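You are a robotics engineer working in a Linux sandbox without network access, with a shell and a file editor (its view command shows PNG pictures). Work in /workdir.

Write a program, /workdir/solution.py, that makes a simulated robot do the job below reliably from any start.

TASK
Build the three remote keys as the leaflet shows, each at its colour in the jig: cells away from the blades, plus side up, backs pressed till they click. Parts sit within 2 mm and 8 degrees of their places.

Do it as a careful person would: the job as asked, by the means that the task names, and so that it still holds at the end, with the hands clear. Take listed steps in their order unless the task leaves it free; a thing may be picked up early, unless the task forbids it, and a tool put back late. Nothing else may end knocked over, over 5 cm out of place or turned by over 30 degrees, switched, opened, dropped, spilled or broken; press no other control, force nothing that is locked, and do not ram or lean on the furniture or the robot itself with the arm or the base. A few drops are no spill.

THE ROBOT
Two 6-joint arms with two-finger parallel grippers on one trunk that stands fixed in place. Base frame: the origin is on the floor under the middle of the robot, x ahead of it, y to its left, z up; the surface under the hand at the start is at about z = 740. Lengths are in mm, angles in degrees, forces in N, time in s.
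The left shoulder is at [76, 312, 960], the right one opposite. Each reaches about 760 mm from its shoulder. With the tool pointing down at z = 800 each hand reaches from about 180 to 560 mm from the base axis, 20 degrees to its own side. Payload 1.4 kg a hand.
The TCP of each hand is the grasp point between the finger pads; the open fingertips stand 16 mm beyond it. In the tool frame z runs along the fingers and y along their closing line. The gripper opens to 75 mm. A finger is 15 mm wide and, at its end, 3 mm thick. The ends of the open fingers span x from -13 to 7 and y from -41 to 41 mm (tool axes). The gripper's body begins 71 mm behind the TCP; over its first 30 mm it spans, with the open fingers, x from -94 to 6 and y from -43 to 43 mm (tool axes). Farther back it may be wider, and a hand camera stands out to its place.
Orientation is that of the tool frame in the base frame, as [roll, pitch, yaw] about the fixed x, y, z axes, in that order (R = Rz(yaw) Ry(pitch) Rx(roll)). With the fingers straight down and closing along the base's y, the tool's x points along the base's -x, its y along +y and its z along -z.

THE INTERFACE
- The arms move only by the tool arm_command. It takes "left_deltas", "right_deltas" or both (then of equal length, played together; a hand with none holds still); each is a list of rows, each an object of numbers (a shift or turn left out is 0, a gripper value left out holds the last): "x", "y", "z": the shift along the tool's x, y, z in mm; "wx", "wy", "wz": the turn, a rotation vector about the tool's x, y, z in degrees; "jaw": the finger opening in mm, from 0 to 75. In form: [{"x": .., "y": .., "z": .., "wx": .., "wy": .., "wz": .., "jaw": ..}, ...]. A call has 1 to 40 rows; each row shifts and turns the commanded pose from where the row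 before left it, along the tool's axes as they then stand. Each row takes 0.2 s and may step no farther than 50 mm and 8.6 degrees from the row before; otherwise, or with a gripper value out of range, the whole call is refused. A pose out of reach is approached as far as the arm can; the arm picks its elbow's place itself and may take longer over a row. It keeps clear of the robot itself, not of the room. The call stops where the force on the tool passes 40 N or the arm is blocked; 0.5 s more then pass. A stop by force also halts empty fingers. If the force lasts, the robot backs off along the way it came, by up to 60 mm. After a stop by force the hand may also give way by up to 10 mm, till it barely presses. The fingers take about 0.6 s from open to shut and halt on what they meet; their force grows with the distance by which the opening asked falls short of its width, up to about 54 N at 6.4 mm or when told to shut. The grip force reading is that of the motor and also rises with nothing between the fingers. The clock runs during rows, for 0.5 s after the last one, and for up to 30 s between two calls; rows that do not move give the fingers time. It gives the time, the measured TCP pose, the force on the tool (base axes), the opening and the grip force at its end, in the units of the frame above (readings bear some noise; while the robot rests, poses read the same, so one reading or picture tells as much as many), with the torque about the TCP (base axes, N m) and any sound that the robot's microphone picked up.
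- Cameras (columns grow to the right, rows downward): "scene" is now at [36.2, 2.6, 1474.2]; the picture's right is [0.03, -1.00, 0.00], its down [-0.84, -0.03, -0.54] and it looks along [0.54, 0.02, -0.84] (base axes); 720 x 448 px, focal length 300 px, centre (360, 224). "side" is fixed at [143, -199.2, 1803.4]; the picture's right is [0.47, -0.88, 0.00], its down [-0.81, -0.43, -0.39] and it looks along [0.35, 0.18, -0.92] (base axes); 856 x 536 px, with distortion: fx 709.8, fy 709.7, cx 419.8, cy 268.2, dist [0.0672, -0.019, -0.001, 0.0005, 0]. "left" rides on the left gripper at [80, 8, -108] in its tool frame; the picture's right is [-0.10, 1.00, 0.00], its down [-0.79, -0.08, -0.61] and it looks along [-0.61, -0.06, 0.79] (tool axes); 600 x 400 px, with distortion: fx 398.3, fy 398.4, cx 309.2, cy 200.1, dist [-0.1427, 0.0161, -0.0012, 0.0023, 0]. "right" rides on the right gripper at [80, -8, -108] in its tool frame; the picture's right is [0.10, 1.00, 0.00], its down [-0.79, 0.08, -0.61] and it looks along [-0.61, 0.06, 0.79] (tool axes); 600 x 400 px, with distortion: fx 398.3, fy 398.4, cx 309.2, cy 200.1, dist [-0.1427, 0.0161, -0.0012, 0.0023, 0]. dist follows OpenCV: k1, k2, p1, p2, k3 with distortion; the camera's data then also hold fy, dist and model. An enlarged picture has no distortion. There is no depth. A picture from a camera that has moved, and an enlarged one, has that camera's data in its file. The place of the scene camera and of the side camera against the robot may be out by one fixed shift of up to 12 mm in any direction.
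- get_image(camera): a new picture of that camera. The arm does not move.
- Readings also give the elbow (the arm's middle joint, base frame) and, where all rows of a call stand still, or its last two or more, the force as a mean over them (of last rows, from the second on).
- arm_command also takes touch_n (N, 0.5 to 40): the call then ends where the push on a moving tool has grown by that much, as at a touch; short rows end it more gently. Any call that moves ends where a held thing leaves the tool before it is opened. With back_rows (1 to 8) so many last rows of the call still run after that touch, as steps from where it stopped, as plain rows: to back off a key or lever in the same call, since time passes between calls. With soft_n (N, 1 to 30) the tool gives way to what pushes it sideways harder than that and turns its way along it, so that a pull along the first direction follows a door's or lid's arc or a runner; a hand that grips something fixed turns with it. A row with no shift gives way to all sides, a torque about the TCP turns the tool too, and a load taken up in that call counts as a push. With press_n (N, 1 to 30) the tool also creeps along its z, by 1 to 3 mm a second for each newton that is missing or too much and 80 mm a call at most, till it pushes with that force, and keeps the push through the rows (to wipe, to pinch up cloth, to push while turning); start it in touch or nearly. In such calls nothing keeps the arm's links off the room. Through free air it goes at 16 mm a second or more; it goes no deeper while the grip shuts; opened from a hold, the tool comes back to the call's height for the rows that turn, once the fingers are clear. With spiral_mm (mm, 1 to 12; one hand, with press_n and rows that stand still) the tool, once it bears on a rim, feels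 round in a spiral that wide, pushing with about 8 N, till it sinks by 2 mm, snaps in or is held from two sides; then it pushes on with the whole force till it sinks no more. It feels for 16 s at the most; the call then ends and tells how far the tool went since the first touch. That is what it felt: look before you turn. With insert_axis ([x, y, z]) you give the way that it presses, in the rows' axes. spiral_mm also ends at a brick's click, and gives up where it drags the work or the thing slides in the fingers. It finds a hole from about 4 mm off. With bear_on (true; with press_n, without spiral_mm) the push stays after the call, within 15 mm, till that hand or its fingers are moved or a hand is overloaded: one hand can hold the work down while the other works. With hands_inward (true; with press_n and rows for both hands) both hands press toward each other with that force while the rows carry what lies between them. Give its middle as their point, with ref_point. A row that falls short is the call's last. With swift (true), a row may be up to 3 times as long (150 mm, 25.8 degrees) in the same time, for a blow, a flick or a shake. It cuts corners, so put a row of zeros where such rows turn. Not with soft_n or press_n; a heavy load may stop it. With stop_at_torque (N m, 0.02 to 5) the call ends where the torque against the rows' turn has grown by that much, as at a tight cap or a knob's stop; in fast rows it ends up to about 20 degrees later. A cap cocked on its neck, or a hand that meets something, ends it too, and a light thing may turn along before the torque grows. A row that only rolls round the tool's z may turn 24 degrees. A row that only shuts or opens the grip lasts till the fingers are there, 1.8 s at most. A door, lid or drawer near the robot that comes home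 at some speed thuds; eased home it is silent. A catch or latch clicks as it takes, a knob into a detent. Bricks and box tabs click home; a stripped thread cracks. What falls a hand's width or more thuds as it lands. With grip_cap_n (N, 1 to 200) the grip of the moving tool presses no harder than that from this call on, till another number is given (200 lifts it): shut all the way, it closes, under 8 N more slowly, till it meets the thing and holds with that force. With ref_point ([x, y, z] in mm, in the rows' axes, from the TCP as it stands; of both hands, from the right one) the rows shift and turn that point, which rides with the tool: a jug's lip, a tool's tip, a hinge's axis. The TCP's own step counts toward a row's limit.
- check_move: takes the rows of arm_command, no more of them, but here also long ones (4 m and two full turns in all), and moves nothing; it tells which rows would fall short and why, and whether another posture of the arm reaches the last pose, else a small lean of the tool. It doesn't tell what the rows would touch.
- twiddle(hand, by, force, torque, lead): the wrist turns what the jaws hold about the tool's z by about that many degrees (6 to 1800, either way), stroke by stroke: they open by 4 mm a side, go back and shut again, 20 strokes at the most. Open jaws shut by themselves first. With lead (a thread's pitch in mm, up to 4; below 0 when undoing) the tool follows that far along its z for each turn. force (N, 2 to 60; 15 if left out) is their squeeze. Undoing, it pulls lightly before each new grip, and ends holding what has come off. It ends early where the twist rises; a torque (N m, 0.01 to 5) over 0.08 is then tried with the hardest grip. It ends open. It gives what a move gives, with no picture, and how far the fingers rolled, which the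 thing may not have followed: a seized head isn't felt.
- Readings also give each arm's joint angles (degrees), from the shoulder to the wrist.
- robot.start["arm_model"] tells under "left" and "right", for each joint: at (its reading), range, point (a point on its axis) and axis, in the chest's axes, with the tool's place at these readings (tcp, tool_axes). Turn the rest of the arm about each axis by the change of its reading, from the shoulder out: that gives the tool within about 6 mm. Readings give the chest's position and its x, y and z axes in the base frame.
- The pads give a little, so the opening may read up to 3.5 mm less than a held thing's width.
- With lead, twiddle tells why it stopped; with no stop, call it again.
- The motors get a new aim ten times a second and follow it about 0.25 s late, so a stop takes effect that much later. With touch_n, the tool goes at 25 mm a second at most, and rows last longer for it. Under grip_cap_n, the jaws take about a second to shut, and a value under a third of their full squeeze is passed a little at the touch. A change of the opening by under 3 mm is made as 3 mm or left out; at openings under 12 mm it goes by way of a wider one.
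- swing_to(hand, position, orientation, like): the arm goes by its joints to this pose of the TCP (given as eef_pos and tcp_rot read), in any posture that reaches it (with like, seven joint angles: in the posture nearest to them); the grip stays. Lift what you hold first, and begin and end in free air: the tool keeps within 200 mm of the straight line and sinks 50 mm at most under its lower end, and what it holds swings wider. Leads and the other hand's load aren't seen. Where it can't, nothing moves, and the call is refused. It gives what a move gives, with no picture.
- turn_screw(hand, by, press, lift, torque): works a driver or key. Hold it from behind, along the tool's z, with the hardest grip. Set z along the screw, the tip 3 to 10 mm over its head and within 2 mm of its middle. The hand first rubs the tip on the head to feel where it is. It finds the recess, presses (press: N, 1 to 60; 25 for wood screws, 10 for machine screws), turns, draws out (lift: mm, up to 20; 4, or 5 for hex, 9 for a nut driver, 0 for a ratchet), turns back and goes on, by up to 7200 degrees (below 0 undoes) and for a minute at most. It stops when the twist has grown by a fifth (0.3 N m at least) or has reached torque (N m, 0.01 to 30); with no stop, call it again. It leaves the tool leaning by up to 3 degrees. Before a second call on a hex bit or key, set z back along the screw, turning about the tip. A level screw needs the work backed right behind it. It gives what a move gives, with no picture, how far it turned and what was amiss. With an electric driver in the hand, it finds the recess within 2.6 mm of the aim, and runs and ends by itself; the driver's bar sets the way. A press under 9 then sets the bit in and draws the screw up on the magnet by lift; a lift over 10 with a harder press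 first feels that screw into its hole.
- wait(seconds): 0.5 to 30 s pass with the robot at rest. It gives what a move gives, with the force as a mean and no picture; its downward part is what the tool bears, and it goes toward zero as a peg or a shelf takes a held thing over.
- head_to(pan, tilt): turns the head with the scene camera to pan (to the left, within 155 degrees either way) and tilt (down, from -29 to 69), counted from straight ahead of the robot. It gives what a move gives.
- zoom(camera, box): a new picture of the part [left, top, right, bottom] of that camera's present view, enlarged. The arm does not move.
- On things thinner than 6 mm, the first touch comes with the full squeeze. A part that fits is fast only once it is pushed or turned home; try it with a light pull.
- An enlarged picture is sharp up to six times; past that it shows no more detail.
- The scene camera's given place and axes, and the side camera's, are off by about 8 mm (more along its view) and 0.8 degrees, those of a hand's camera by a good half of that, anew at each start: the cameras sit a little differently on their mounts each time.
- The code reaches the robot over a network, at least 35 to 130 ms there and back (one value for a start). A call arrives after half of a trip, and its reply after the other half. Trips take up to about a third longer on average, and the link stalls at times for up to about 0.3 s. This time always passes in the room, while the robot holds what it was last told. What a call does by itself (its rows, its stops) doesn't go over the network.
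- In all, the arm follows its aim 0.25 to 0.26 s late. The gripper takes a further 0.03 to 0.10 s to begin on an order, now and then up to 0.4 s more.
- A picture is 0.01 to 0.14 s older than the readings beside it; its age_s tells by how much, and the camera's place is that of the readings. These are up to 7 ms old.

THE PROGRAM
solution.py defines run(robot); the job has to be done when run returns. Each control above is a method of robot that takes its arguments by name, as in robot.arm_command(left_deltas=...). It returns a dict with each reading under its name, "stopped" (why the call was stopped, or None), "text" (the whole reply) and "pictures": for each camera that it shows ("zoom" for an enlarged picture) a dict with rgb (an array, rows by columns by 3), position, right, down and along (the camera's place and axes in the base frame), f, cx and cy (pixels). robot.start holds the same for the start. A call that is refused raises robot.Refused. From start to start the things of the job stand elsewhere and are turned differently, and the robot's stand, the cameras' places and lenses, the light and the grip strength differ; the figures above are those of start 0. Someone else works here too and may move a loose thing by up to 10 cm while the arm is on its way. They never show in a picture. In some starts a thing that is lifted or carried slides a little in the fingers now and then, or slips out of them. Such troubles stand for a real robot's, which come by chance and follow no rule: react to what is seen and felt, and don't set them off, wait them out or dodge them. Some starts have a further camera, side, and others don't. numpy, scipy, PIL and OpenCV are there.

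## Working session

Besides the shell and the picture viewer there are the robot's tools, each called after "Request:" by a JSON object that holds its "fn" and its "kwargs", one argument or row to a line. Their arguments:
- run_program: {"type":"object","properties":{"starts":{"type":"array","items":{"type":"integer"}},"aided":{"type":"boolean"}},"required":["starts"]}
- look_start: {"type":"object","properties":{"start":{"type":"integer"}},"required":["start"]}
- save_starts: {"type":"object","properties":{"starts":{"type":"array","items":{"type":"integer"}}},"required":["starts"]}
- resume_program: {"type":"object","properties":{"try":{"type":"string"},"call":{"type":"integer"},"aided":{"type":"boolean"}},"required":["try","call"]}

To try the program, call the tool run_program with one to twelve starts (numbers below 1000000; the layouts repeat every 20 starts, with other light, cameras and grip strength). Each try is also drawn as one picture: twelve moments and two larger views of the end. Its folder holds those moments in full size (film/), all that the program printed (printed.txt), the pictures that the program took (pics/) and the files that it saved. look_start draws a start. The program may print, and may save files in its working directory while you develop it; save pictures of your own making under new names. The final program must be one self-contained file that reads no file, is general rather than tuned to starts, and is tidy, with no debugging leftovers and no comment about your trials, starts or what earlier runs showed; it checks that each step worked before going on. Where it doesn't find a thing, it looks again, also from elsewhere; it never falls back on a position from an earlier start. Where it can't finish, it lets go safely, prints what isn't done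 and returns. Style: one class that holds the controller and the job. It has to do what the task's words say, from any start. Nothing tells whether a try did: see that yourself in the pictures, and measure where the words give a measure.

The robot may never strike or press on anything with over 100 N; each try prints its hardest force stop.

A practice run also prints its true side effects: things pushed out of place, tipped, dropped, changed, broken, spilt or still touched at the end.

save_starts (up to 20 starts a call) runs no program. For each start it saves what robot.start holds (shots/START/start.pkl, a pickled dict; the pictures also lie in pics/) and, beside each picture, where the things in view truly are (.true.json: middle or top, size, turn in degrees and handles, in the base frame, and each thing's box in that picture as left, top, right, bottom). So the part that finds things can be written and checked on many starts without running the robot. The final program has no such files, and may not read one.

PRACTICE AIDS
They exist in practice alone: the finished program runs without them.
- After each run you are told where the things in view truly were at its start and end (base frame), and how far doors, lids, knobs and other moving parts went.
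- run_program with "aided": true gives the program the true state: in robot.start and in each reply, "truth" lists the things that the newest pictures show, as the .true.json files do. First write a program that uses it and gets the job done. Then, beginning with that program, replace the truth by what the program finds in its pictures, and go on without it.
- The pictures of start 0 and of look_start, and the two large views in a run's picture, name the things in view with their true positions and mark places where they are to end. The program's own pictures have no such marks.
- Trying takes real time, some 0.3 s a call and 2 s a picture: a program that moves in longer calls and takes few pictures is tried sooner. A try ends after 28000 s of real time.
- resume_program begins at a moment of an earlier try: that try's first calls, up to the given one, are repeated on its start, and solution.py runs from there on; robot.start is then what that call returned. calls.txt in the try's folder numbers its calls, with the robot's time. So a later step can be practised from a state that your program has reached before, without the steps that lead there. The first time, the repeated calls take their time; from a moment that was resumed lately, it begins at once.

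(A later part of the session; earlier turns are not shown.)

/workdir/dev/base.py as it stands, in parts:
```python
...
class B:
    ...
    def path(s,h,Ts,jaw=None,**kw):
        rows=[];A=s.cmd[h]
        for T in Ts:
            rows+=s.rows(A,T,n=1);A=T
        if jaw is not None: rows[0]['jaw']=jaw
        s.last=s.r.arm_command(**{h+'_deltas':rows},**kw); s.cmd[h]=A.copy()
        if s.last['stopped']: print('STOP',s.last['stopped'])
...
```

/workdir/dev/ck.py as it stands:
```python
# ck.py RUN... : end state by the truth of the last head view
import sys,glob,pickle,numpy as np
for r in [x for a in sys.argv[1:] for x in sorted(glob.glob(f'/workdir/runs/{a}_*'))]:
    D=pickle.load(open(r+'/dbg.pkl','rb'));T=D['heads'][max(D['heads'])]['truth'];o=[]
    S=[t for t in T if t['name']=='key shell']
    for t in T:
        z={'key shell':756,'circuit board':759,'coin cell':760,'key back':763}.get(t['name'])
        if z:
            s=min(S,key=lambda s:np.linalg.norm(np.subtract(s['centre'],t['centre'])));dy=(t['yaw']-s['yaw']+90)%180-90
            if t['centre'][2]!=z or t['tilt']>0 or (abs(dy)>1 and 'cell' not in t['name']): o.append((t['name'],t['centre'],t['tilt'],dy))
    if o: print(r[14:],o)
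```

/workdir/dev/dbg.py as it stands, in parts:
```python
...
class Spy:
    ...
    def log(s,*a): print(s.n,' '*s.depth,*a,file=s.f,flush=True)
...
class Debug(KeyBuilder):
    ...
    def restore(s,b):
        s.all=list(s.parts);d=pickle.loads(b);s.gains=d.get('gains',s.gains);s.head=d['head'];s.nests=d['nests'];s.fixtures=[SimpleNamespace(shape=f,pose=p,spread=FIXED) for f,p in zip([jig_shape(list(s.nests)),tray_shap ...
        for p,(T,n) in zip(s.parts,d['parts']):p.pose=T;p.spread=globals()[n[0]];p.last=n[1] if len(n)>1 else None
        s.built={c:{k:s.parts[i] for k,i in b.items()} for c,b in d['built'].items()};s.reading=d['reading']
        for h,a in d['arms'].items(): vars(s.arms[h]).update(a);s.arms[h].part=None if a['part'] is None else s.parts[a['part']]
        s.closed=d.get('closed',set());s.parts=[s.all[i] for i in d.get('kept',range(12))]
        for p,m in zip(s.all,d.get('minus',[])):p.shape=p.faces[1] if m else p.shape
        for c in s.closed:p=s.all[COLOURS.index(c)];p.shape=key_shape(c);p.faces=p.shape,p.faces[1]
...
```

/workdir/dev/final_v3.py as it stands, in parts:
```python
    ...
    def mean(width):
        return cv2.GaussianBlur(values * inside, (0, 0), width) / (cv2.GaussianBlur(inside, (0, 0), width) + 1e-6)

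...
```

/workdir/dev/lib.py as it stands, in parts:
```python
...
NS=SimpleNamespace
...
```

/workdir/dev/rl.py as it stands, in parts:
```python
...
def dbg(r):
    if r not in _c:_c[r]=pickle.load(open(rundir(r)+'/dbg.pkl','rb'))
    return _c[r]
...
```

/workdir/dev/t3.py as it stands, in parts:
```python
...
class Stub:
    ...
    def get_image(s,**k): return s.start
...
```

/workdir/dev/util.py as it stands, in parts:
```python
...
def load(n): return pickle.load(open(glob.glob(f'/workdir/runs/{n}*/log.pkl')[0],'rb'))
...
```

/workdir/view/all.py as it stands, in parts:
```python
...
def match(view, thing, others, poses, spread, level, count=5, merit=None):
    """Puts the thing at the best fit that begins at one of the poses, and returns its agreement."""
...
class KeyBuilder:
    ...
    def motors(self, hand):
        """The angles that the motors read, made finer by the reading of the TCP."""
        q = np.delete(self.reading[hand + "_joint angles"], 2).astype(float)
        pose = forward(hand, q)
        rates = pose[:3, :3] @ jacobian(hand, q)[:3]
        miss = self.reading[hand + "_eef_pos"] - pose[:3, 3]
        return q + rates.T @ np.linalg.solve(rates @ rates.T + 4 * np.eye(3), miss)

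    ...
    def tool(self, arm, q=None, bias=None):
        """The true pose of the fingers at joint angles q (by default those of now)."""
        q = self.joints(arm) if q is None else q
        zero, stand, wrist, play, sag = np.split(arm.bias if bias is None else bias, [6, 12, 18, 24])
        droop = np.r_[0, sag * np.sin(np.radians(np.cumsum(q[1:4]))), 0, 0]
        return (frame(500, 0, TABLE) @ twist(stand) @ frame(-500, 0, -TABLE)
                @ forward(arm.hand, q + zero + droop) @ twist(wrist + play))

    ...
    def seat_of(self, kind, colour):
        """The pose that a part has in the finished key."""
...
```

```bash
cd /workdir && cat > solution.py <<'E'
def run(robot):
    for cam in ("right", "left", "scene"):
        r = robot.get_image(camera=cam)
        for t in r["truth"]:
            c = t.get("centre")
            if c and c[1] > 40 and c[1] < 80 and c[0] < 540 and "cell" in t["name"]:
                print(cam, {k: v for k, v in t.items() if k not in ("box", "handles")})
E
grep -n zoom runs/076_start261/calls.txt | awk '{print $1}' | cut -d: -f2 | tr '\n' ' '; echo; ls runs/076_start261/pics | grep png | sed -n 95,150p | tr '\n' ' '
```

```text
5 6 7 8 9 10 11 12 131 132 133 134 135 136 137 138 236 237 238 239 240 241 242 243 246 292 307 310 373 390 427 458 471 474 475 476 477 478 479 480 481 652 653 654 655 656 657 658 659 
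266_scene.png 267_zoom.png 268_zoom.png 269_zoom.png 270_zoom.png 271_zoom.png 272_zoom.png 273_zoom.png 274_zoom.png 276_left.png 277_zoom.png 279_left.png 281_left.png 287_left.png 290_left.png 292_left.png 294_left.png 306_left.png 314_left.png 316_left.png 318_left.png 320_left.png 325_left.png 326_zoom.png 329_left.png 341_left.png 342_zoom.png 344_left.png 345_zoom.png 347_left.png 351_left.png 365_left.png 377_left.png 391_left.png 394_left.png 396_left.png 398_left.png 402_left.png 404_left.png 406_left.png 410_left.png 411_zoom.png 414_left.png 428_left.png 429_zoom.png 431_left.png 433_left.png 435_left.png 437_left.png 445_left.png 449_left.png 451_left.png 453_left.png 465_right.png 467_right.png 468_zoom.png 
```

Request:
{"fn": "resume_program", "kwargs": {
  "try": "076_start261",
  "call": 481,
  "aided": true
}}

```text
start 261: the program ran to its end; ended at 484 s after 3 calls; force stops 0; side effects: none; picture: runs/080_start261/film.png
truly, at the start (base frame, mm): key shell middle [489.0, 237.0, 759.0], turned -87.0 degrees; circuit board middle [478.0, -195.0, 759.0], turned -90.0 degrees; coin cell middle [572.0, 281.0, 748.0], turned -83.0 degrees; key shell middle [493.0, 167.0, 759.0], turned -90.0 degrees; circuit board middle [478.0, -259.0, 759.0], turned -90.0 degrees; coin cell middle [575.0, 240.0, 748.0], turned -93.0 degrees; key shell middle [489.0, 297.0, 759.0], turned -89.0 degrees; circuit board middle [481.0, -319.0, 759.0], turned -92.0 degrees; coin cell middle [591.0, 178.0, 753.0], turned -85.0 degrees; key back middle [568.0, -407.0, 744.0], turned -6.0 degrees; key back middle [568.0, -195.0, 754.0], turned -90.0 degrees; key back middle [668.0, -314.0, 744.0], turned -23.0 degrees
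truly, at the end (base frame, mm): key shell middle [517.0, 61.0, 756.0], turned -90.0 degrees; circuit board middle [498.0, 60.0, 759.0], turned -90.0 degrees; coin cell middle [483.0, 60.0, 760.0], turned -94.0 degrees; key shell middle [518.0, -13.0, 756.0], turned -90.0 degrees; circuit board middle [499.0, -89.0, 759.0], turned -89.0 degrees; coin cell middle [484.0, -13.0, 760.0], turned -120.0 degrees; key shell middle [518.0, -89.0, 756.0], turned -90.0 degrees; circuit board middle [498.0, -12.0, 759.0], turned -90.0 degrees; coin cell middle [484.0, -89.0, 760.0], turned 169.0 degrees; key back middle [568.0, -407.0, 744.0], turned -6.0 degrees; key back middle [568.0, -195.0, 754.0], turned -90.0 degrees; key back middle [668.0, -314.0, 744.0], turned -23.0 degrees
right {'name': 'coin cell', 'centre': [483.0, 60.0, 760.0], 'size': [20.0, 20.0, 3.0], 'yaw': -94.0, 'tilt': 0, 'foot_top_z': [758.0, 761.0]}
left {'name': 'coin cell', 'centre': [483.0, 60.0, 760.0], 'size': [20.0, 20.0, 3.0], 'yaw': -94.0, 'tilt': 0, 'foot_top_z': [758.0, 761.0]}
scene {'name': 'coin cell', 'centre': [483.0, 60.0, 760.0], 'size': [20.0, 20.0, 3.0], 'yaw': -94.0, 'tilt': 0, 'foot_top_z': [758.0, 761.0]}
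```

```bash
cd /workdir && cat > solution.py <<'E'
def run(robot):
    r = robot.get_image(camera="right")
    for t in r["truth"]:
        c = t.get("centre")
        if c and c[1] > 40 and c[1] < 80 and c[0] < 540:
            print(t["name"], t["centre"], t["yaw"], t["tilt"], t["foot_top_z"])
    s = robot.start
    print(s.get("heard"), s.get("right_ft_force"), s.get("right_eef_pos"), s.get("right_joint angles"))
E
```

```text
(no output)
```

Request:
{"fn": "resume_program", "kwargs": {
  "try": "076_start261",
  "call": 514,
  "aided": true
}}

```text
start 261: the program ran to its end; ended at 517 s after 1 calls; force stops 0; side effects: fob back red is still touched; picture: runs/081_start261/film.png
truly, at the start (base frame, mm): key shell middle [489.0, 237.0, 759.0], turned -87.0 degrees; circuit board middle [478.0, -195.0, 759.0], turned -90.0 degrees; coin cell middle [572.0, 281.0, 748.0], turned -83.0 degrees; key shell middle [493.0, 167.0, 759.0], turned -90.0 degrees; circuit board middle [478.0, -259.0, 759.0], turned -90.0 degrees; coin cell middle [575.0, 240.0, 748.0], turned -93.0 degrees; key shell middle [489.0, 297.0, 759.0], turned -89.0 degrees; circuit board middle [481.0, -319.0, 759.0], turned -92.0 degrees; coin cell middle [591.0, 178.0, 753.0], turned -85.0 degrees; key back middle [568.0, -407.0, 744.0], turned -6.0 degrees; key back middle [568.0, -195.0, 754.0], turned -90.0 degrees; key back middle [668.0, -314.0, 744.0], turned -23.0 degrees
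truly, at the end (base frame, mm): key shell middle [517.0, 61.0, 756.0], turned -90.0 degrees; circuit board middle [498.0, 61.0, 759.0], turned -90.0 degrees; coin cell middle [483.0, 61.0, 762.0], turned -95.0 degrees; key shell middle [518.0, -13.0, 756.0], turned -90.0 degrees; circuit board middle [499.0, -89.0, 759.0], turned -89.0 degrees; coin cell middle [484.0, -13.0, 760.0], turned -120.0 degrees; key shell middle [518.0, -89.0, 756.0], turned -90.0 degrees; circuit board middle [498.0, -12.0, 759.0], turned -90.0 degrees; coin cell middle [484.0, -89.0, 760.0], turned 169.0 degrees; key back middle [498.0, 62.0, 771.0], turned 90.0 degrees; key back middle [568.0, -195.0, 754.0], turned -90.0 degrees; key back middle [668.0, -314.0, 744.0], turned -23.0 degrees; leaflet middle [772.0, -36.0, 873.0], turned -80.0 degrees
key shell [517.0, 61.0, 756.0] -90.0 0 [752.0, 760.0]
circuit board [498.0, 61.0, 759.0] -90.0 0 [755.0, 762.0]
coin cell [483.0, 61.0, 762.0] -95.0 4 [759.0, 764.0]
key back [497.0, 62.0, 770.0] 90.0 2 [765.0, 776.0]
None [-5.3, -5.8, -0.5] [492.6, 64.1, 790.2] [42.0, 60.1, 0.0, 59.6, 34.1, 104.9, 34.1]
```

Request:
{"fn": "resume_program", "kwargs": {
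  "try": "076_start261",
  "call": 516,
  "aided": true
}}

```text
start 261: the program ran to its end; ended at 518 s after 1 calls; force stops 0; side effects: fob back red is still touched; picture: runs/082_start261/film.png
truly, at the start (base frame, mm): key shell middle [489.0, 237.0, 759.0], turned -87.0 degrees; circuit board middle [478.0, -195.0, 759.0], turned -90.0 degrees; coin cell middle [572.0, 281.0, 748.0], turned -83.0 degrees; key shell middle [493.0, 167.0, 759.0], turned -90.0 degrees; circuit board middle [478.0, -259.0, 759.0], turned -90.0 degrees; coin cell middle [575.0, 240.0, 748.0], turned -93.0 degrees; key shell middle [489.0, 297.0, 759.0], turned -89.0 degrees; circuit board middle [481.0, -319.0, 759.0], turned -92.0 degrees; coin cell middle [591.0, 178.0, 753.0], turned -85.0 degrees; key back middle [568.0, -407.0, 744.0], turned -6.0 degrees; key back middle [568.0, -195.0, 754.0], turned -90.0 degrees; key back middle [668.0, -314.0, 744.0], turned -23.0 degrees
truly, at the end (base frame, mm): key shell middle [517.0, 61.0, 756.0], turned -90.0 degrees; circuit board middle [498.0, 61.0, 759.0], turned -90.0 degrees; key shell middle [518.0, -13.0, 756.0], turned -90.0 degrees; circuit board middle [499.0, -89.0, 759.0], turned -89.0 degrees; coin cell middle [484.0, -13.0, 760.0], turned -120.0 degrees; key shell middle [518.0, -89.0, 756.0], turned -90.0 degrees; circuit board middle [498.0, -12.0, 759.0], turned -90.0 degrees; coin cell middle [484.0, -89.0, 760.0], turned 169.0 degrees; key back middle [498.0, 62.0, 768.0], turned 90.0 degrees; key back middle [568.0, -195.0, 754.0], turned -90.0 degrees; key back middle [668.0, -314.0, 744.0], turned -23.0 degrees; leaflet middle [772.0, -36.0, 873.0], turned -80.0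 degrees
key shell [517.0, 61.0, 756.0] -90.0 0 [752.0, 760.0]
circuit board [498.0, 61.0, 759.0] -90.0 0 [755.0, 762.0]
key back [498.0, 62.0, 768.0] 90.0 2 [763.0, 774.0]
None [-1.7, -2.3, 1.5] [493.0, 64.7, 787.8] [42.0, 60.4, 0.0, 59.5, 33.8, 104.9, 34.1]
```

Request:
{"fn": "resume_program", "kwargs": {
  "try": "076_start261",
  "call": 505,
  "aided": true
}}

```text
start 261: the program ran to its end; ended at 511 s after 1 calls; force stops 0; side effects: fob back red is still touched; picture: runs/083_start261/film.png
truly, at the start (base frame, mm): key shell middle [489.0, 237.0, 759.0], turned -87.0 degrees; circuit board middle [478.0, -195.0, 759.0], turned -90.0 degrees; coin cell middle [572.0, 281.0, 748.0], turned -83.0 degrees; key shell middle [493.0, 167.0, 759.0], turned -90.0 degrees; circuit board middle [478.0, -259.0, 759.0], turned -90.0 degrees; coin cell middle [575.0, 240.0, 748.0], turned -93.0 degrees; key shell middle [489.0, 297.0, 759.0], turned -89.0 degrees; circuit board middle [481.0, -319.0, 759.0], turned -92.0 degrees; coin cell middle [591.0, 178.0, 753.0], turned -85.0 degrees; key back middle [568.0, -407.0, 744.0], turned -6.0 degrees; key back middle [568.0, -195.0, 754.0], turned -90.0 degrees; key back middle [668.0, -314.0, 744.0], turned -23.0 degrees
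truly, at the end (base frame, mm): key shell middle [517.0, 61.0, 756.0], turned -90.0 degrees; circuit board middle [498.0, 61.0, 759.0], turned -90.0 degrees; coin cell middle [483.0, 61.0, 762.0], turned -95.0 degrees; key shell middle [518.0, -13.0, 756.0], turned -90.0 degrees; circuit board middle [499.0, -89.0, 759.0], turned -89.0 degrees; coin cell middle [484.0, -13.0, 760.0], turned -120.0 degrees; key shell middle [518.0, -89.0, 756.0], turned -90.0 degrees; circuit board middle [498.0, -12.0, 759.0], turned -90.0 degrees; coin cell middle [484.0, -89.0, 760.0], turned 169.0 degrees; key back middle [498.0, 60.0, 766.0], turned 90.0 degrees; key back middle [568.0, -195.0, 754.0], turned -90.0 degrees; key back middle [668.0, -314.0, 744.0], turned -23.0 degrees; leaflet middle [772.0, -36.0, 873.0], turned -80.0 degrees
key shell [517.0, 61.0, 756.0] -90.0 0 [752.0, 760.0]
circuit board [498.0, 61.0, 759.0] -90.0 0 [755.0, 762.0]
coin cell [483.0, 61.0, 762.0] -95.0 4 [759.0, 764.0]
key back [498.0, 60.0, 766.0] 90.0 2 [761.0, 772.0]
None [4.9, 4.3, -1.1] [493.5, 63.3, 787.4] [42.0, 60.3, 0.0, 59.9, 33.5, 105.2, 34.0]
```

Request:
{"fn": "resume_program", "kwargs": {
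  "try": "076_start261",
  "call": 508,
  "aided": true
}}

```text
start 261: the program ran to its end; ended at 513 s after 1 calls; force stops 0; side effects: fob back red is still touched; picture: runs/084_start261/film.png
truly, at the start (base frame, mm): key shell middle [489.0, 237.0, 759.0], turned -87.0 degrees; circuit board middle [478.0, -195.0, 759.0], turned -90.0 degrees; coin cell middle [572.0, 281.0, 748.0], turned -83.0 degrees; key shell middle [493.0, 167.0, 759.0], turned -90.0 degrees; circuit board middle [478.0, -259.0, 759.0], turned -90.0 degrees; coin cell middle [575.0, 240.0, 748.0], turned -93.0 degrees; key shell middle [489.0, 297.0, 759.0], turned -89.0 degrees; circuit board middle [481.0, -319.0, 759.0], turned -92.0 degrees; coin cell middle [591.0, 178.0, 753.0], turned -85.0 degrees; key back middle [568.0, -407.0, 744.0], turned -6.0 degrees; key back middle [568.0, -195.0, 754.0], turned -90.0 degrees; key back middle [668.0, -314.0, 744.0], turned -23.0 degrees
truly, at the end (base frame, mm): key shell middle [517.0, 61.0, 756.0], turned -90.0 degrees; circuit board middle [498.0, 61.0, 759.0], turned -90.0 degrees; key shell middle [518.0, -13.0, 756.0], turned -90.0 degrees; circuit board middle [499.0, -89.0, 759.0], turned -89.0 degrees; coin cell middle [484.0, -13.0, 760.0], turned -120.0 degrees; key shell middle [518.0, -89.0, 756.0], turned -90.0 degrees; circuit board middle [498.0, -12.0, 759.0], turned -90.0 degrees; coin cell middle [484.0, -89.0, 760.0], turned 169.0 degrees; key back middle [498.0, 60.0, 767.0], turned 90.0 degrees; key back middle [568.0, -195.0, 754.0], turned -90.0 degrees; key back middle [668.0, -314.0, 744.0], turned -23.0 degrees; leaflet middle [772.0, -36.0, 873.0], turned -80.0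 degrees
key shell [517.0, 61.0, 756.0] -90.0 0 [752.0, 760.0]
circuit board [498.0, 61.0, 759.0] -90.0 0 [755.0, 762.0]
key back [498.0, 60.0, 767.0] 90.0 2 [762.0, 772.0]
None [2.7, 1.4, -1.4] [491.6, 65.6, 788.0] [42.3, 60.3, 0.0, 59.8, 33.6, 105.2, 34.1]
```

```bash
cd /workdir && cp dev/final_v3.py solution.py && cat dev/dbg.py dev/rl.py dev/m1.py && ls -d runs/07[0-5]* runs/06* | wc -l; dev/lg 073_start242 480 560 | cut -c1-220
```

```text
import pickle,os,time,traceback
Trouble=(RuntimeError,ValueError)
np.set_printoptions(precision=1,suppress=True,linewidth=200)
def p6(T): return np.r_[T[:3,3],Rotation.from_matrix(T[:3,:3]).as_euler('xyz',degrees=True)]
def fm(v): return '['+' '.join('%.1f'%x for x in v)+']'
def draw(im,view,things,others,sc=1):
    for t in things:
        e=seen_edges(view,t,others)
        if not len(e):continue
        u,n=project_edges(view,inv(view.camera)@t.pose,e);gp,s=edge_gaps(view,u,n,e,2)
        for a,b,k in zip((u+.5)*sc-.5,n,(abs(gp)<.8)&(s>3)):
            d=b[::-1]*[1,-1]*1.3;cv2.line(im,tuple(((a-d)*16).astype(int)),tuple(((a+d)*16).astype(int)),(0,255,255) if k else (255,0,255),1,cv2.LINE_AA,4)
class Spy:
    def __init__(s,r): s.r=r;s.start=r.start;s.Refused=r.Refused;s.n=globals().get('N0',0);s.pic=None;s.truth=None;s.calls=[];s.f=open('log.txt','w');s.depth=0
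    def log(s,*a): print(s.n,' '*s.depth,*a,file=s.f,flush=True)
    def __getattr__(s,name):
        def f(**k):
            s.n+=1;r=getattr(s.r,name)(**k)
            if r.get('pictures'): s.pic=list(r['pictures'].values())[0];s.truth=r.get('truth')
            if 'time' in r and 'left_eef_pos' in r: s.calls.append((s.n,{a:b for a,b in r.items() if a not in('pictures','truth')},{h:a.aim.copy() for h,a in s.k.arms.items()}))
            if r.get('stopped'): s.log('STOPPED',r['stopped'])
            for l in r['text'].split('\n'):
                if any(w in l.lower() for w in('sound','click','thud','heard')): s.log('SOUND',l,[a for a in r if 'left' not in a and 'right' not in a])
            return r
        return f
class Debug(KeyBuilder):
    def __init__(s,robot):
        super().__init__(Spy(robot));s.robot.k=s;s.log=s.robot.log;s.all=list(s.parts);s.zooms={};s.looks={};s.states={};s.heads={}
    def state(s):
        return pickle.dumps(dict(gains=s.gains,head=s.head,fix=[f.pose for f in s.fixtures],nests=s.nests,parts=[(p.pose,[n for n in('FIXED','FLAT','FREE','LEANING','SEEN') if globals()[n] is p.spread]+[p.last]) for p in s.all],minus=[overturned(p) for p in s.all],closed=s.closed,kept=[s.ix(p) for p in s.parts],
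          built={c:{k:s.ix(p) for k,p in b.items()} for c,b in s.built.items()},arms={h:{**vars(a),'part':s.ix(a.part)} for h,a in s.arms.items()},reading={a:b for a,b in s.reading.items() if a not in('pictures','truth','text','arm_model')}))
    def ix(s,p): return None if p is None else [q is p for q in s.all].index(True)
    def restore(s,b):
        s.all=list(s.parts);d=pickle.loads(b);s.gains=d.get('gains',s.gains);s.head=d['head'];s.nests=d['nests'];s.fixtures=[SimpleNamespace(shape=f,pose=p,spread=FIXED) for f,p in zip([jig_shape(list(s.nests)),tray_shape(LEFT_POSTS),tray_shape(RIGHT_POSTS)],d['fix'])];s.jig=s.fixtures[0]
        for p,(T,n) in zip(s.parts,d['parts']):p.pose=T;p.spread=globals()[n[0]];p.last=n[1] if len(n)>1 else None
        s.built={c:{k:s.parts[i] for k,i in b.items()} for c,b in d['built'].items()};s.reading=d['reading']
        for h,a in d['arms'].items(): vars(s.arms[h]).update(a);s.arms[h].part=None if a['part'] is None else s.parts[a['part']]
        s.closed=d.get('closed',set());s.parts=[s.all[i] for i in d.get('kept',range(12))]
        for p,m in zip(s.all,d.get('minus',[])):p.shape=p.faces[1] if m else p.shape
        for c in s.closed:p=s.all[COLOURS.index(c)];p.shape=key_shape(c);p.faces=p.shape,p.faces[1]
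    def head_view(s,*a):
        v=super().head_view(*a);cv2.imwrite(f'h{s.robot.n:04d}.png',v.image[:,:,::-1].clip(0,255).round().astype(np.uint8))
        s.heads[s.robot.n]=dict(state=s.state() if s.nests else None,view={a:b for a,b in vars(v).items() if a not in('image','gradients')},truth=s.robot.truth);return v
    def locate_hand(s,arm,picture):
        T=s.tool(arm);v=super().locate_hand(arm,picture);s.lv=v;v.jump=offset(T,s.tool(arm));return v
    def look(s,arm,part=None,colour=None):
        parts=[part] if part else [];ot=[]
        st=s.state();s.lv=None;s.held_view=None;n=s.robot.n+1
        try: return super().look(arm,part,colour)
        finally:
            p=s.robot.pic;v=s.lv;im=cv2.resize((255*(p['rgb'][:,:,::-1]/255.)**.7).astype(np.uint8),None,fx=1.5,fy=1.5,interpolation=cv2.INTER_CUBIC);o='look '+arm.hand[0]
            s.looks[n]=dict(state=st,hand=arm.hand,parts=[s.ix(q) for q in parts],colour=colour,cam={a:b for a,b in p.items() if a!='rgb'},q=s.joints(arm),tool=s.tool(arm),share=getattr(v,'share',None),truth=s.robot.truth)
            cv2.imwrite(f'r{n:04d}.png',p['rgb'][:,:,::-1])
            if v is not None:
                ot=s.things()+[s.gripper(arm,s.tool(arm))];draw(im,v,[t for t in s.things() if t is not arm.part],ot,1.5)
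                o+=' cam %.2f/%d/%d'%getattr(v,'share',(0,0,0))+' jump %.1f %.1f'%(norm(v.jump[:3]),norm(v.jump[3:]))
            if s.held_view:
                hv,h,f=s.held_view;draw(im,hv,[h],f,1.5);o+=' held %.2f '%hv.share+fm(p6(frame(pitch=180)@h.pose))+(' at '+fm(p6(arm.part.pose)) if arm.part and arm.part.pose is not None else '')
            for q in parts if v else []: o+=f' {q.kind} '+('LOST' if q.pose is None else '%.2f '%agreement(v,q,ot)[0]+fm(p6(q.pose))+'F'*(q.spread is FLAT)+'-'*overturned(q))
            s.log(o);cv2.imwrite(f'o{n:04d}.jpg',im,[1,88])
    def servo(s,arm,goal,tolerance,point=TIP,*a,**k):
        n=super().servo(arm,goal,tolerance,point,*a,**k);T=s.tool(arm)
        s.log('servo',n,'left',fm(np.r_[((T-goal)@point)[:3],Rotation.from_matrix(T[:3,:3]@goal[:3,:3].T).as_rotvec(degrees=True)]),'F',fm(s.reading[arm.hand+'_ft_force']));return n
    def set_jaw(s,arm,o):
        super().set_jaw(arm,o);s.log('jaw %.1f'%o,s.reading[arm.hand+'_opening'],s.reading[arm.hand+'_gripper_force'])
    def plan(s,part,seat,*a):
        t=time.time();r=super().plan(part,seat,*a)
        if r[1]: T=part.pose@r[2].pose;s.log('plan %.0f'%r[0],r[1].hand,'turn',r[3],'tool',fm(p6(T@frame(pitch=180))),'w',r[2].width,'%.1fs'%(time.time()-t))
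        return r
    def finish(s):
        pickle.dump(dict(zooms=s.zooms,heads=s.heads,looks=s.looks,states=s.states,calls=s.robot.calls),open('dbg.pkl','wb'))
def _wrap(name):
    def f(s,*a,**k):
        if s.nests: s.states.setdefault(s.robot.n,s.state())
        s.log(name.upper(),*[getattr(x,'hand',None) or (f'{x.kind}{s.ix(x)}' if hasattr(x,'kind') else x if isinstance(x,(str,int)) else '') for x in a]);s.robot.depth+=1
        try: return getattr(KeyBuilder,name)(s,*a,**k)
        except Trouble as e: s.log('TROUBLE',name,e);raise
        finally:
            s.robot.depth-=1
            if s.nests: s.states[s.robot.n]=s.state()
    f.__name__=name;setattr(Debug,name,f)
for _n in('pick','set_down','insert','survey','calibrate','snap_on','tuck_in','nudge','fit_part','recover','let_go','turn_over','drag','search'):
    if hasattr(KeyBuilder,_n):_wrap(_n)
def run(robot):
    k=Debug(robot)
    try: main(k)
    except Exception: print(traceback.format_exc()[-700:]);k.log(traceback.format_exc())
    finally: k.finish()
# replay helpers: rebuild the state at a look of a run
from lib import *
exec(open('/workdir/dev/dbg.py').read().split('def _wrap')[0].replace("open('log.txt','w')","open('/dev/null','w')"))
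np.set_printoptions(precision=2,suppress=True,linewidth=170)
_c={}
def rundir(r): return sorted(glob.glob(f'/workdir/runs/{r}*'),key=len)[0]
def dbg(r):
    if r not in _c:_c[r]=pickle.load(open(rundir(r)+'/dbg.pkl','rb'))
    return _c[r]
def at(r,n):
    L=dbg(r)['looks'][n];d=pickle.loads(L['state']);pic={**L['cam'],'rgb':cv2.imread(f'{rundir(r)}/r{n:04d}.png')[:,:,::-1]}
    k=KeyBuilder(NS(start=d['reading'],get_image=lambda camera:{'pictures':{camera:pic}}));Debug.restore(k,L['state'])
    return k,k.arms[L['hand']],pic,[k.all[i] for i in L['parts']]
def topdown(view,pose,z,w,h,s=12):
    x,y=np.meshgrid(np.arange(-w,w,1/s),np.arange(h,-h,-1/s));return np.clip(sample(view,project(view,apply(inv(view.camera)@pose,np.stack([x,y,0*x+z],-1))))[:,:,::-1],0,255)
def hview(r,h):
    H=dbg(r)['heads'][h];return NS(**H['view'],gradients={},image=np.float32(cv2.imread(f'{rundir(r)}/h{h:04d}.png')[:,:,::-1]))
def hat(r,h):
    st=dbg(r)['heads'][h]['state'];k=KeyBuilder(NS(start=pickle.loads(st)['reading']));Debug.restore(k,st);return k,hview(r,h)
def crop(v,p,w=60,s=3):
    u=project(v,apply(inv(v.camera),np.array([p],float)))[0];return cv2.resize(cv2.getRectSubPix(v.image[:,:,::-1].clip(0,255).astype(np.uint8),(2*w,2*w),tuple(map(float,u))),None,fx=s,fy=s,interpolation=cv2.INTER_CUBIC)
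def main(k):
    k.build()
101
480 INK 0.332 o0.80 [0]
480 FIT_PART cell blue
480 plan 115 left turn None tool [565.1 175.6 766.2 6.4 -11.8 -81.1] w 20 0.7s
480 PICK cell11 
483 look l cam 0.84/353/1 jump 1.3 0.2 cell 0.99 [567.9 169.0 752.9 0.6 42.3 108.0]
483 plan 115 left turn None tool [565.2 175.7 766.2 6.4 -11.9 -81.1] w 20 0.5s
485 look l cam 0.83/268/1 jump 1.1 0.1 cell 1.00 [567.9 169.1 753.0 0.7 42.3 108.0]
487 look l cam 0.80/237/1 jump 0.4 0 cell 0.78 [567.9 169.0 753.0 0.7 42.3 108.0]
490 servo 3 left [0.7 0.8 0.3 -0.1 0 0.1] F [-6.5 1.0 0.2]
491 look l cam 0.75/214/1 jump 0.5 0 cell 0.66 [567.9 169.1 752.9 0.7 42.3 108.0]
493 servo 2 left [0.9 -1.0 -0.3 0 -0.1 0.0] F [10.5 -4.1 -1.7]
494 look l cam 0.77/196/1 jump 0.2 0.1 cell 0.68 [567.8 169.2 752.9 0.7 42.3 108.0]
494 servo 0 left [0.8 -1.1 -0.3 0.1 -0.1 -0.0] F [10.5 -4.1 -1.7]
495 jaw 16.5 18.9 18.5
497 look l cam 0.78/337/1 jump 0.5 0.1 held 0.79 [2.8 0.1 -14.2 5.9 29.7 -168.4] at [565.3 176.4 795.8 1.1 42.2 108.6]
497 SET_DOWN left 
499 look l cam 0.95/64/1 jump 1.3 0.2 held 0.92 [2.6 0 -14.3 5.9 29.7 -168.4] at [330.7 -55.9 797.9 0.1 0 45.3]
500 servo 1 left [1.2 0.3 -0.9 -0.4 0.1 0.4] F [-0.2 -0.9 0.6]
501 look l cam 0.80/51/1 jump 0.4 0.1 held 0.88 [2.6 0 -14.3 5.9 29.7 -168.4] at [346.0 -49.3 753.8 -0.2 0.4 45.4]
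507 servo 6 left [1.2 -0.7 1.6 0 -0.6 -0.3] F [-0.3 -0.7 2.5]
507 LET_GO left 8
508 jaw 28.0 27.8 0.5
513 look r cam 0.93/352/1 jump 1.3 0.4 cell 0.99 [346.3 -50.9 740.0 0 0.0 44.8]F
513 PICK cell11 
513 plan 2 right turn 30 tool [346.3 -50.9 756.2 0 0.0 44.8] w 20 1.3s
515 look r cam 0.94/440/1 jump 1.7 0.5 cell 1.00 [346.2 -50.8 740.0 0 0.0 44.8]F
516 INK 0.224 o0.92 [0]
518 look r cam 0.95/260/1 jump 0.5 0.1 cell 0.99 [346.2 -50.8 740.0 0 0.0 44.8]F
520 servo 2 left [0.0 -0.4 0 -0.1 0 -0.0] F [-1.6 -2.1 0.8]
521 look r cam 0.93/219/1 jump 0.4 0.1 cell 0.92 [346.1 -50.7 740.0 0 0.0 44.8]F
523 servo 2 left [1.0 1.2 -0.1 0.1 -0.2 0.1] F [1.9 1.6 0.6]
524 look r cam 0.90/165/1 jump 0.2 0.1 cell 0.87 [346.1 -50.7 740.0 0 0.0 44.8]F
524 servo 0 left [0.9 1.1 0.1 0.1 -0.2 0.1] F [1.9 1.6 0.6]
525 jaw 16.5 18.6 13.9
527 look r cam 0.91/454/1 jump 0.8 0.1 held 0.82 [-1.3 0 -16.3 0.1 0.3 -0.1] at [344.6 -51.8 792.5 0 0 44.8]
528 INSERT right blue 30
529 look r cam 0.89/871/1 jump 1.7 0.2 held 0.76 [-1.3 0 -16.3 0.1 0.4 -0.1] at [459.9 -94.7 798.4 0.1 -0.2 30.2]
531 look r cam 0.87/737/1 jump 2.2 0.2 held 0.83 [-1.3 -0.1 -16.3 0.2 0.4 -0.1] at [460.8 -94.3 771.0 0.2 0 30.1]
538 servo 7 left [-0.3 -0.1 -0.9 0.2 -0.2 -0.1] F [-4.7 -3.2 -0.8]
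539 look r cam 0.87/689/1 jump 1.0 0.2 held 0.74 [-1.3 -0.1 -16.3 0.2 0.4 -0.1] at [463.9 -93.5 763.7 0.1 -0.5 29.9]
539 servo 0 left [-0.3 -0.2 -0.6 0.4 -0.4 0.1] F [-4.7 -3.2 -0.8]
539 LET_GO right 3
540 jaw 23.0 22.6 0.0
543 look r cam 0.89/615/1 jump 1.2 0.3
543 SEATED? cell [-0.6 -0.1 2.6 0 1.4] flat [1.1 0.7 0.0] 0.99 0.99
544 INK 0.339 o0.80 [1]
544 NUDGE right cell11 blue False 11
547 look r cam 0.90/964/1 jump 0.5 0.0
551 servo 4 left [-0.9 -0.4 -0.4 -0.1 0.1 -0.1] F [-0.8 0.4 0.6]
554 rubbed [0.2 0.3 2.1]
558 look r cam 0.90/623/1 jump 1.0 0.0
558 SEATED? cell [-0.7 -0.1 0.1 0 2.6] flat [-0.6 -0.1 0.0] 0.96 1.00
559 INK 0.328 o0.81 [0]
559 SURVEY
```

```bash
cd /workdir/dev && export OMP_NUM_THREADS=1 && cat > os1.py <<'E'
from rl import *
import re
R=[]
for a in sys.argv[1:]:
  for d in sorted(glob.glob(f'/workdir/runs/{a}_*')):
    r=d.split('/')[-1]
    if not os.path.exists(d+'/dbg.pkl'): continue
    D=dbg(r);L=open(d+'/log.txt').read().split('\n');C={n:(rd,aims) for n,rd,aims in D['calls']}
    for i,l in enumerate(L):
        m=re.match(r'(\d+) +TUCK_IN (\w+) (\w+)',l)
        if not m: continue
        n=int(m[1]);hand=m[2];col=m[3]
        nx=min(x for x in D['looks'] if x>n)
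        # state after the next look gives the better bias
        nn=min(x for x in D['looks'] if x>nx)
        st=D['looks'][nn]['state'];k=KeyBuilder(NS(start=pickle.loads(st)['reading']));Debug.restore(k,st);arm=k.arms[hand]
        if arm.part is None: continue
        try: seat=k.seat_of(arm.part.kind,col)
        except KeyError: continue
        zs=[];dq=[];da=[]
        for c in [x for x in sorted(C) if n-2<x<nx]:
            k.reading=C[c][0];q=k.motors(hand);aim=C[c][1][hand]
            zs.append((inv(seat)@k.tool(arm,q-JOINT_FLEX*(aim-q))@arm.hold)[2,3]);dq.append(q);da.append(aim)
        if len(zs)<2: continue
        def cell(x):
            t=[t for t in D['looks'][x]['truth'] or [] if t['name']=='coin cell' and norm(np.array(t['centre'][:2])-seat[:2,3])<25]
            return (t[0]['centre'][2],t[0]['tilt']) if t else None
        R.append((r,n,arm.part.kind,zs,dq[1]-dq[0],da[1]-dq[0],da[0]-dq[0],cell(n),cell(nx),cell(nn)))
pickle.dump(R,open('/tmp/os.pkl','wb'))
for kind in ('shell','board','back'):
    z=np.array([[x[3][0],x[3][1],min(x[3])] for x in R if x[2]==kind]);print(kind,len(z));print(np.percentile(z,[0,2,5,10,25,50,75,95],axis=0).T)
for x in R:
    if x[2]=='back' and (min(x[3])<4.3 or any(c and c!=(760,0) for c in x[7:])): print(x[0],x[1],np.array(x[3]),'dq',x[4][1:4],'aim',x[5][1:4],'was',x[6][1:4],x[7:])
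E
python3 os1.py 073 074 075
```

```text
shell 67
[[ 8.54  8.94  9.56  9.97 11.23 12.66 13.5  14.76]
 [ 1.36  3.1   3.63  4.04  5.05  5.79  6.69  8.27]
 [ 1.36  2.87  3.31  3.52  4.28  5.36  6.14  7.63]]
board 69
[[ 7.51  8.92  9.72 10.93 11.77 12.58 13.41 14.64]
 [ 3.62  3.77  4.37  4.56  5.19  6.42  6.99  8.71]
 [ 3.42  3.58  3.78  4.32  4.83  6.04  6.57  7.74]]
back 72
[[ 7.5   7.78  8.41  9.63 11.09 12.33 13.69 15.25]
 [ 1.82  1.95  2.46  3.11  4.01  5.06  6.43  8.71]
 [ 1.64  1.95  2.46  3.11  3.9   4.73  5.92  7.41]]
073_start242 608 [8.35 3.65 7.26 8.5  3.82 3.95 4.23 7.64] dq [-1.9   5.01 -5.19] aim [-3.15  4.62 -4.87] was [ 0.76 -0.99  0.42] ((760.0, 0), (760.0, 0), (760.0, 0))
073_start242 705 [8.65 3.87 3.66 3.64 4.11 5.38] dq [-1.47  3.69 -4.37] aim [-2.73  3.26 -4.44] was [ 1.09 -1.17  0.02] ((760.0, 0), (760.0, 0), (760.0, 0))
073_start243 819 [10.43  3.09  9.35  9.58  6.8   7.32  5.02  5.58  6.12  6.64] dq [-0.18  2.71 -4.5 ] aim [-0.64  2.29 -4.74] was [ 1.44 -1.64 -0.32] ((760.0, 0), (760.0, 0), (760.0, 0))
073_start244 668 [11.59  1.98  2.1   6.5   7.66  7.74  5.56] dq [-1.21  4.37 -4.13] aim [-3.43  5.92 -5.61] was [ 0.87  0.6  -0.65] ((760.0, 0), (760.0, 0), (760.0, 0))
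073_start244 786 [12.85  4.28  4.33  7.62] dq [-1.32  4.26 -4.27] aim [-3.21  5.43 -5.33] was [ 0.8   0.54 -0.52] ((760.0, 0), (760.0, 0), (760.0, 0))
073_start246 582 [11.48  3.99  6.45] dq [-1.17  3.72 -3.89] aim [-2.83  3.76 -4.6 ] was [ 1.3  -0.46  0.06] ((760.0, 0), (760.0, 0), (760.0, 0))
073_start248 489 [12.19  4.01  4.08  6.59  6.92  5.91] dq [-1.1   3.86 -3.74] aim [-2.67  4.33 -4.35] was [ 0.42  0.98 -0.7 ] ((760.0, 0), (760.0, 0), (760.0, 0))
073_start248 531 [21.95  4.41  3.93  4.5   4.76  6.85] dq [-1.36  6.44 -5.14] aim [-2.95  7.12 -5.76] was [ 0.79  0.27 -0.4 ] ((760.0, 0), (760.0, 0), (760.0, 0))
073_start248 584 [15.18  3.65  9.62  8.92  3.98  8.31  6.93] dq [-0.81  4.4  -4.2 ] aim [-2.42  5.13 -5.57] was [ 0.49  0.12 -1.34] ((760.0, 0), (760.0, 0), (760.0, 0))
073_start249 594 [12.73  4.59  4.6   8.27  7.74  3.96  6.09  6.01  5.78  5.55] dq [-0.72  3.1  -3.59] aim [-2.41  3.59 -4.23] was [ 1.07 -0.28  0.06] ((760.0, 0), (760.0, 0), (760.0, 0))
073_start250 688 [10.58  4.28  5.05  9.19  8.49  3.76  6.4   8.65  6.93] dq [-1.4   4.09 -4.42] aim [-2.99  4.06 -5.12] was [ 1.29 -1.62 -0.  ] (None, None, None)
073_start251 568 [9.94 4.16 4.06 8.64 9.57 5.36] dq [-1.52  4.2  -4.08] aim [-3.31  4.62 -4.82] was [ 0.78 -1.1   0.29] ((760.0, 0), (760.0, 0), (760.0, 0))
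073_start252 629 [10.9   3.06  4.56  4.45  9.48  7.58  3.59  5.51] dq [-1.39  4.41 -4.29] aim [-2.83  4.52 -4.52] was [ 1.5  -1.76  0.51] ((760.0, 0), (760.0, 0), (761.0, 8))
073_start252 675 [14.16  4.45  5.43  9.44  4.08  4.25  5.66] dq [-1.37  4.8  -4.21] aim [-2.52  4.46 -4.23] was [ 1.14 -0.89  0.02] ((760.0, 0), (760.0, 0), (760.0, 0))
073_start253 857 [10.92  3.07 11.   11.3   6.01  6.04  5.44] dq [-1.51  4.51 -4.78] aim [-3.14  4.13 -4.43] was [ 0.73 -0.77  0.22] (None, None, None)
073_start253 902 [10.27  4.05  3.87  5.38  6.15  6.47  6.82] dq [-0.61  2.53 -3.27] aim [-2.28  2.58 -3.31] was [ 0.67 -0.41  0.37] (None, None, None)
075_start403 1055 [12.29  3.82  4.72  8.07  4.73  7.22] dq [-1.32  4.35 -4.05] aim [-3.28  5.18 -5.16] was [ 1.2  -1.24 -0.08] (None, None, None)
075_start405 860 [13.57  3.91  7.37] dq [-0.83  3.62 -3.86] aim [-2.83  4.76 -5.06] was [ 0.68  0.9  -0.76] ((760.0, 0), (760.0, 0), (760.0, 0))
075_start405 943 [12.17  3.25  3.44  8.28  9.17  9.12  5.05  6.59  6.33  6.22  6.16  6.59  7.21] dq [-0.88  3.61 -3.4 ] aim [-3.07  4.79 -4.91] was [ 0.79  0.38 -0.53] ((760.0, 0), (760.0, 0), (760.0, 0))
075_start414 687 [13.67  3.54  3.53  6.58  5.94] dq [-1.09  4.3  -4.1 ] aim [-2.81  4.81 -4.86] was [ 1.12 -0.76 -0.09] ((760.0, 0), (760.0, 0), (760.0, 0))
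075_start414 780 [12.25  5.89  7.44] dq [-1.25  3.88 -4.09] aim [-2.98  4.89 -5.16] was [ 1.08 -1.03 -0.12] ((760.0, 0), (760.0, 0), (760.0, 2))
075_start416 819 [13.95  3.78  5.87] dq [-1.33  4.79 -4.79] aim [-2.99  5.21 -5.73] was [ 0.94 -0.13 -0.88] (None, None, None)
075_start416 1006 [11.61  3.72  5.94] dq [-1.02  3.68 -4.66] aim [-2.83  4.43 -5.22] was [ 0.55  0.6  -0.8 ] (None, None, None)
075_start418 931 [13.89  7.46] dq [-1.89  5.08 -4.63] aim [-3.32  5.64 -5.43] was [ 1.25 -0.63  0.03] ((760.0, 0), (760.0, 0), (759.0, 0))
075_start419 1015 [12.58  4.15  7.71  6.98  4.92  9.37  4.21  6.36] dq [-2.27  6.29 -5.63] aim [-3.79  6.85 -6.03] was [ 0.56  1.24 -0.75] ((760.0, 0), (760.0, 0), (760.0, 0))
075_start420 716 [15.34  2.41  5.41  4.95 10.59  6.75  6.64  6.54  7.11  7.56] dq [-1.23  5.18 -4.9 ] aim [-2.74  5.18 -5.22] was [ 1.53 -0.5   0.03] (None, None, None)
075_start420 830 [11.14  1.93  6.44] dq [-0.54  2.97 -3.91] aim [-2.22  3.3  -4.19] was [ 1.12 -0.38 -0.18] (None, None, None)
075_start421 682 [11.16  1.82  1.64  9.06  8.03  7.3   5.38] dq [-1.43  4.97 -4.71] aim [-3.41  5.79 -5.99] was [ 0.56  0.13 -0.71] ((760.0, 0), (760.0, 0), (760.0, 0))
075_start421 783 [11.77  2.5   3.66  8.23  8.54  5.94] dq [-0.1  2.6 -3.1] aim [-1.26  2.8  -3.77] was [ 0.94  0.11 -0.2 ] ((760.0, 0), (760.0, 0), (760.0, 0))
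```

```bash
cd /workdir && cmp solution.py dev/final_v3.py; cp -r src dev/bak/src_v9; python3 dev/ck.py 073 074; grep -n "MOUTH" src/*.py; sed -n '/def tuck_in/,/def press/p' src/h_job.py; cat dev/ed.py
cd dev; export OMP_NUM_THREADS=1; cat > os2.py <<'E'
from rl import *
R=pickle.load(open('/tmp/os.pkl','rb'))
for kind in ('shell','board','back'):
    X=[x for x in R if x[2]==kind]
    for name,sel in (('big',lambda x:abs(x[4]).max()>3),('small',lambda x:abs(x[4]).max()<=3),('q1+',lambda x:x[4][1]>0.1),('q1-',lambda x:x[4][1]<-0.1)):
        z=np.array([x[3][1] for x in X if sel(x)])
        if len(z): print(kind,name,len(z),z.mean().round(1),z.std().round(1),z.min().round(1))
E
python3 os2.py; ./lg 073_start244 655 690 | cut -c1-200
```

```text
src/d_see.py:31:MOUTH = 3.0  # height over its seat at which a part meets the rim
src/h_job.py:68:            self.bring(arm, colour, frame(gap, gap * m, MOUTH + 3.5) @ slant, [0.8, 0.8, 1.5, 1, 0.7, 0.6], 4, 12)
src/h_job.py:70:            self.bring(arm, colour, frame(gap, gap * m, MOUTH) @ slant, [1.5, 1.5, 1.3, 2, 2, 2], 1, 3)
src/h_job.py:216:        self.glide(arm, [self.seat_of(part.kind, colour) @ frame(z=MOUTH + 10, yaw=turn) @ inv(arm.hold)], 10)
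src/h_job.py:219:            self.bring(arm, colour, frame(z=MOUTH + 2.9, yaw=turn), [0.35, 0.35, 1.3, 4, 4, 10], 5, 10)
    def tuck_in(self, arm, colour, turn):
        """Dips one corner of the held part into its seat, and draws it against the walls there."""
        m, shallow = MIRROR[arm.hand], arm.part.kind == "back"
        lean, gap = (0.9, 0.3) if shallow else (1.3, 0.9)
        slant = frame(roll=2 * lean * m, pitch=-lean) @ frame(yaw=turn)
        for _ in range(3):
            self.bring(arm, colour, frame(gap, gap * m, MOUTH + 3.5) @ slant, [0.8, 0.8, 1.5, 1, 0.7, 0.6], 4, 12)
            hold = arm.hold
            self.bring(arm, colour, frame(gap, gap * m, MOUTH) @ slant, [1.5, 1.5, 1.3, 2, 2, 2], 1, 3)
            if norm(offset(hold, arm.hold)) < 4:  # else the rim has turned the part in the fingers
                break
        seat, point = self.seat_of(arm.part.kind, colour), arm.hold[:, 3]
        corner, place = seat @ frame(-1.8, -1.8 * m, 1.2), inv(seat) @ self.tool(arm) @ point
        for pull in np.arange(0.5, 3, 0.4):
            self.push(arm, seat[:3, :3] @ [-pull, -m * pull, -3], point, corner @ slant @ inv(arm.hold))
            before, place = place, inv(seat) @ self.tool(arm) @ point
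            short, still = max(place[0], m * place[1]), norm(place - before) < 0.4
            if (still and pull > 1.5 and short < 0) if shallow else place[2] < 2 and (still or short < -0.5):
                break
        self.log("tucked %.1f" % pull, fm(place[:3]))  #D
        if shallow:
            self.push(arm, seat[:3, :3] @ [-1, -m, -5], point, corner @ frame(yaw=turn) @ inv(arm.hold))

    def press(self, arm, point):
import glob
def rep(a,b,n=1):
    hits=[f for f in sorted(glob.glob('/workdir/src/*.py')) if a in open(f).read()]
    assert sum(open(f).read().count(a) for f in hits)==n,(a[:60],hits)
    for f in hits:
        s=open(f).read();open(f,'w').write(s.replace(a,b))
def put(name,text):
    "replace a function or method"
    import re
    for f in sorted(glob.glob('/workdir/src/*.py')):
        s=open(f).read();m=re.search(r'^( *)def '+name+r'\(',s,re.M)
        if m:
            ind=len(m.group(1));e=re.search(r'\n\n+(?= {0,%d}\S)'%ind,s[m.start():]);end=m.start()+e.start() if e else len(s.rstrip('\n'))
            open(f,'w').write(s[:m.start()]+text.strip('\n')+s[end:] if text.strip() else s[:m.start()].rstrip('\n')+s[end:]);return
    raise KeyError(name)
def add(f,text): 
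    f=glob.glob(f'/workdir/src/{f}_*.py')[0];s=open(f).read();open(f,'w').write(s.rstrip('\n')+'\n\n'+text.strip('\n')+'\n\n')
shell big 66 5.8 1.4 1.4
shell small 1 8.6 0.0 8.6
shell q1- 66 5.8 1.4 1.4
board big 69 6.3 1.4 3.6
board q1- 68 6.3 1.4 3.6
back big 71 5.3 1.9 1.8
back small 1 5.9 0.0 5.9
back q1- 69 5.2 1.9 1.8
656 look l cam 0.86/451/1 jump 1.0 0.1 back 1.00 [365.1 -63.4 740.0 0 0 -174.4]F
657 servo 1 left [0.2 -0.7 1.1 0.2 -0.1 -0.1] F [0.5 0.7 2.0]
658 look l cam 0.89/345/1 jump 0.7 0.1 back 0.98 [365.0 -63.4 740.0 0 0 -174.4]F
660 servo 2 left [0.0 -0.4 0.3 0 0.1 -0.2] F [-0.4 0.6 1.8]
661 look l cam 0.90/249/1 jump 0.4 0.1 back 0.89 [365.0 -63.4 740.0 0 0 -174.4]F
661 servo 0 left [0.0 -0.8 0.5 -0.1 0.1 -0.2] F [-0.4 0.6 1.8]
662 jaw 34.5 37.2 21.0
664 look l cam 0.83/744/1 jump 0.7 0.1 held 0.88 [-2.3 0 -20.5 -0.1 -9.7 -179.9] at [359.2 -64.3 788.4 0 0.2 -174.8]
665 INSERT left white 180
666 look l cam 0.88/866/1 jump 0.6 0.1 held 0.80 [-2.3 -0.1 -20.4 -0.1 -9.6 -180.0] at [486.3 53.4 793.7 -0.2 0.1 -174.3]
668 look l cam 0.88/827/1 jump 1.0 0.2 held 0.86 [-2.3 -0.1 -20.4 -0.1 -9.6 -180.0] at [489.7 51.8 770.3 -0.1 0.2 -174.3]
668 SNAP_ON left white 180
668 TUCK_IN left white 180
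674 servo 6 left [0.2 -0.7 -0.4 0.1 -0.2 -0.1] F [2.0 -0.2 0.9]
675 look l cam 0.86/824/1 jump 0.8 0.2 held 0.85 [-2.3 -0.1 -20.4 -0.1 -9.7 180.0] at [490.3 52.5 764.0 1.6 0.9 -174.4]
675 servo 0 left [0.0 0.1 -0.7 0.2 0 -0.1] F [2.0 -0.2 0.9]
678 servo 3 left [-0.2 0.2 -0.1 0.2 0.1 -0.1] F [-4.2 1.9 -1.2]
679 look l cam 0.85/814/1 jump 0.6 0.1 held 0.85 [-2.4 -0.1 -20.4 0 -9.7 179.9] at [490.2 52.4 761.6 1.7 0.9 -174.4]
685 tucked 2.5 [-1.8 2.5 1.3]
687 jaw 30.0 37.0 52.4
688 push 8 [5.7 -3.0 8.3]
689 SOUND heard: snap ['stopped', 'text', 'time', 'chest position', 'chest axes', 'head pan, tilt', 'heard', 'truth', 'pictures']
689 pressed 11 [-1.0 0.4 9.6]
690 push 17 [1.2 -0.5 15.9]
```

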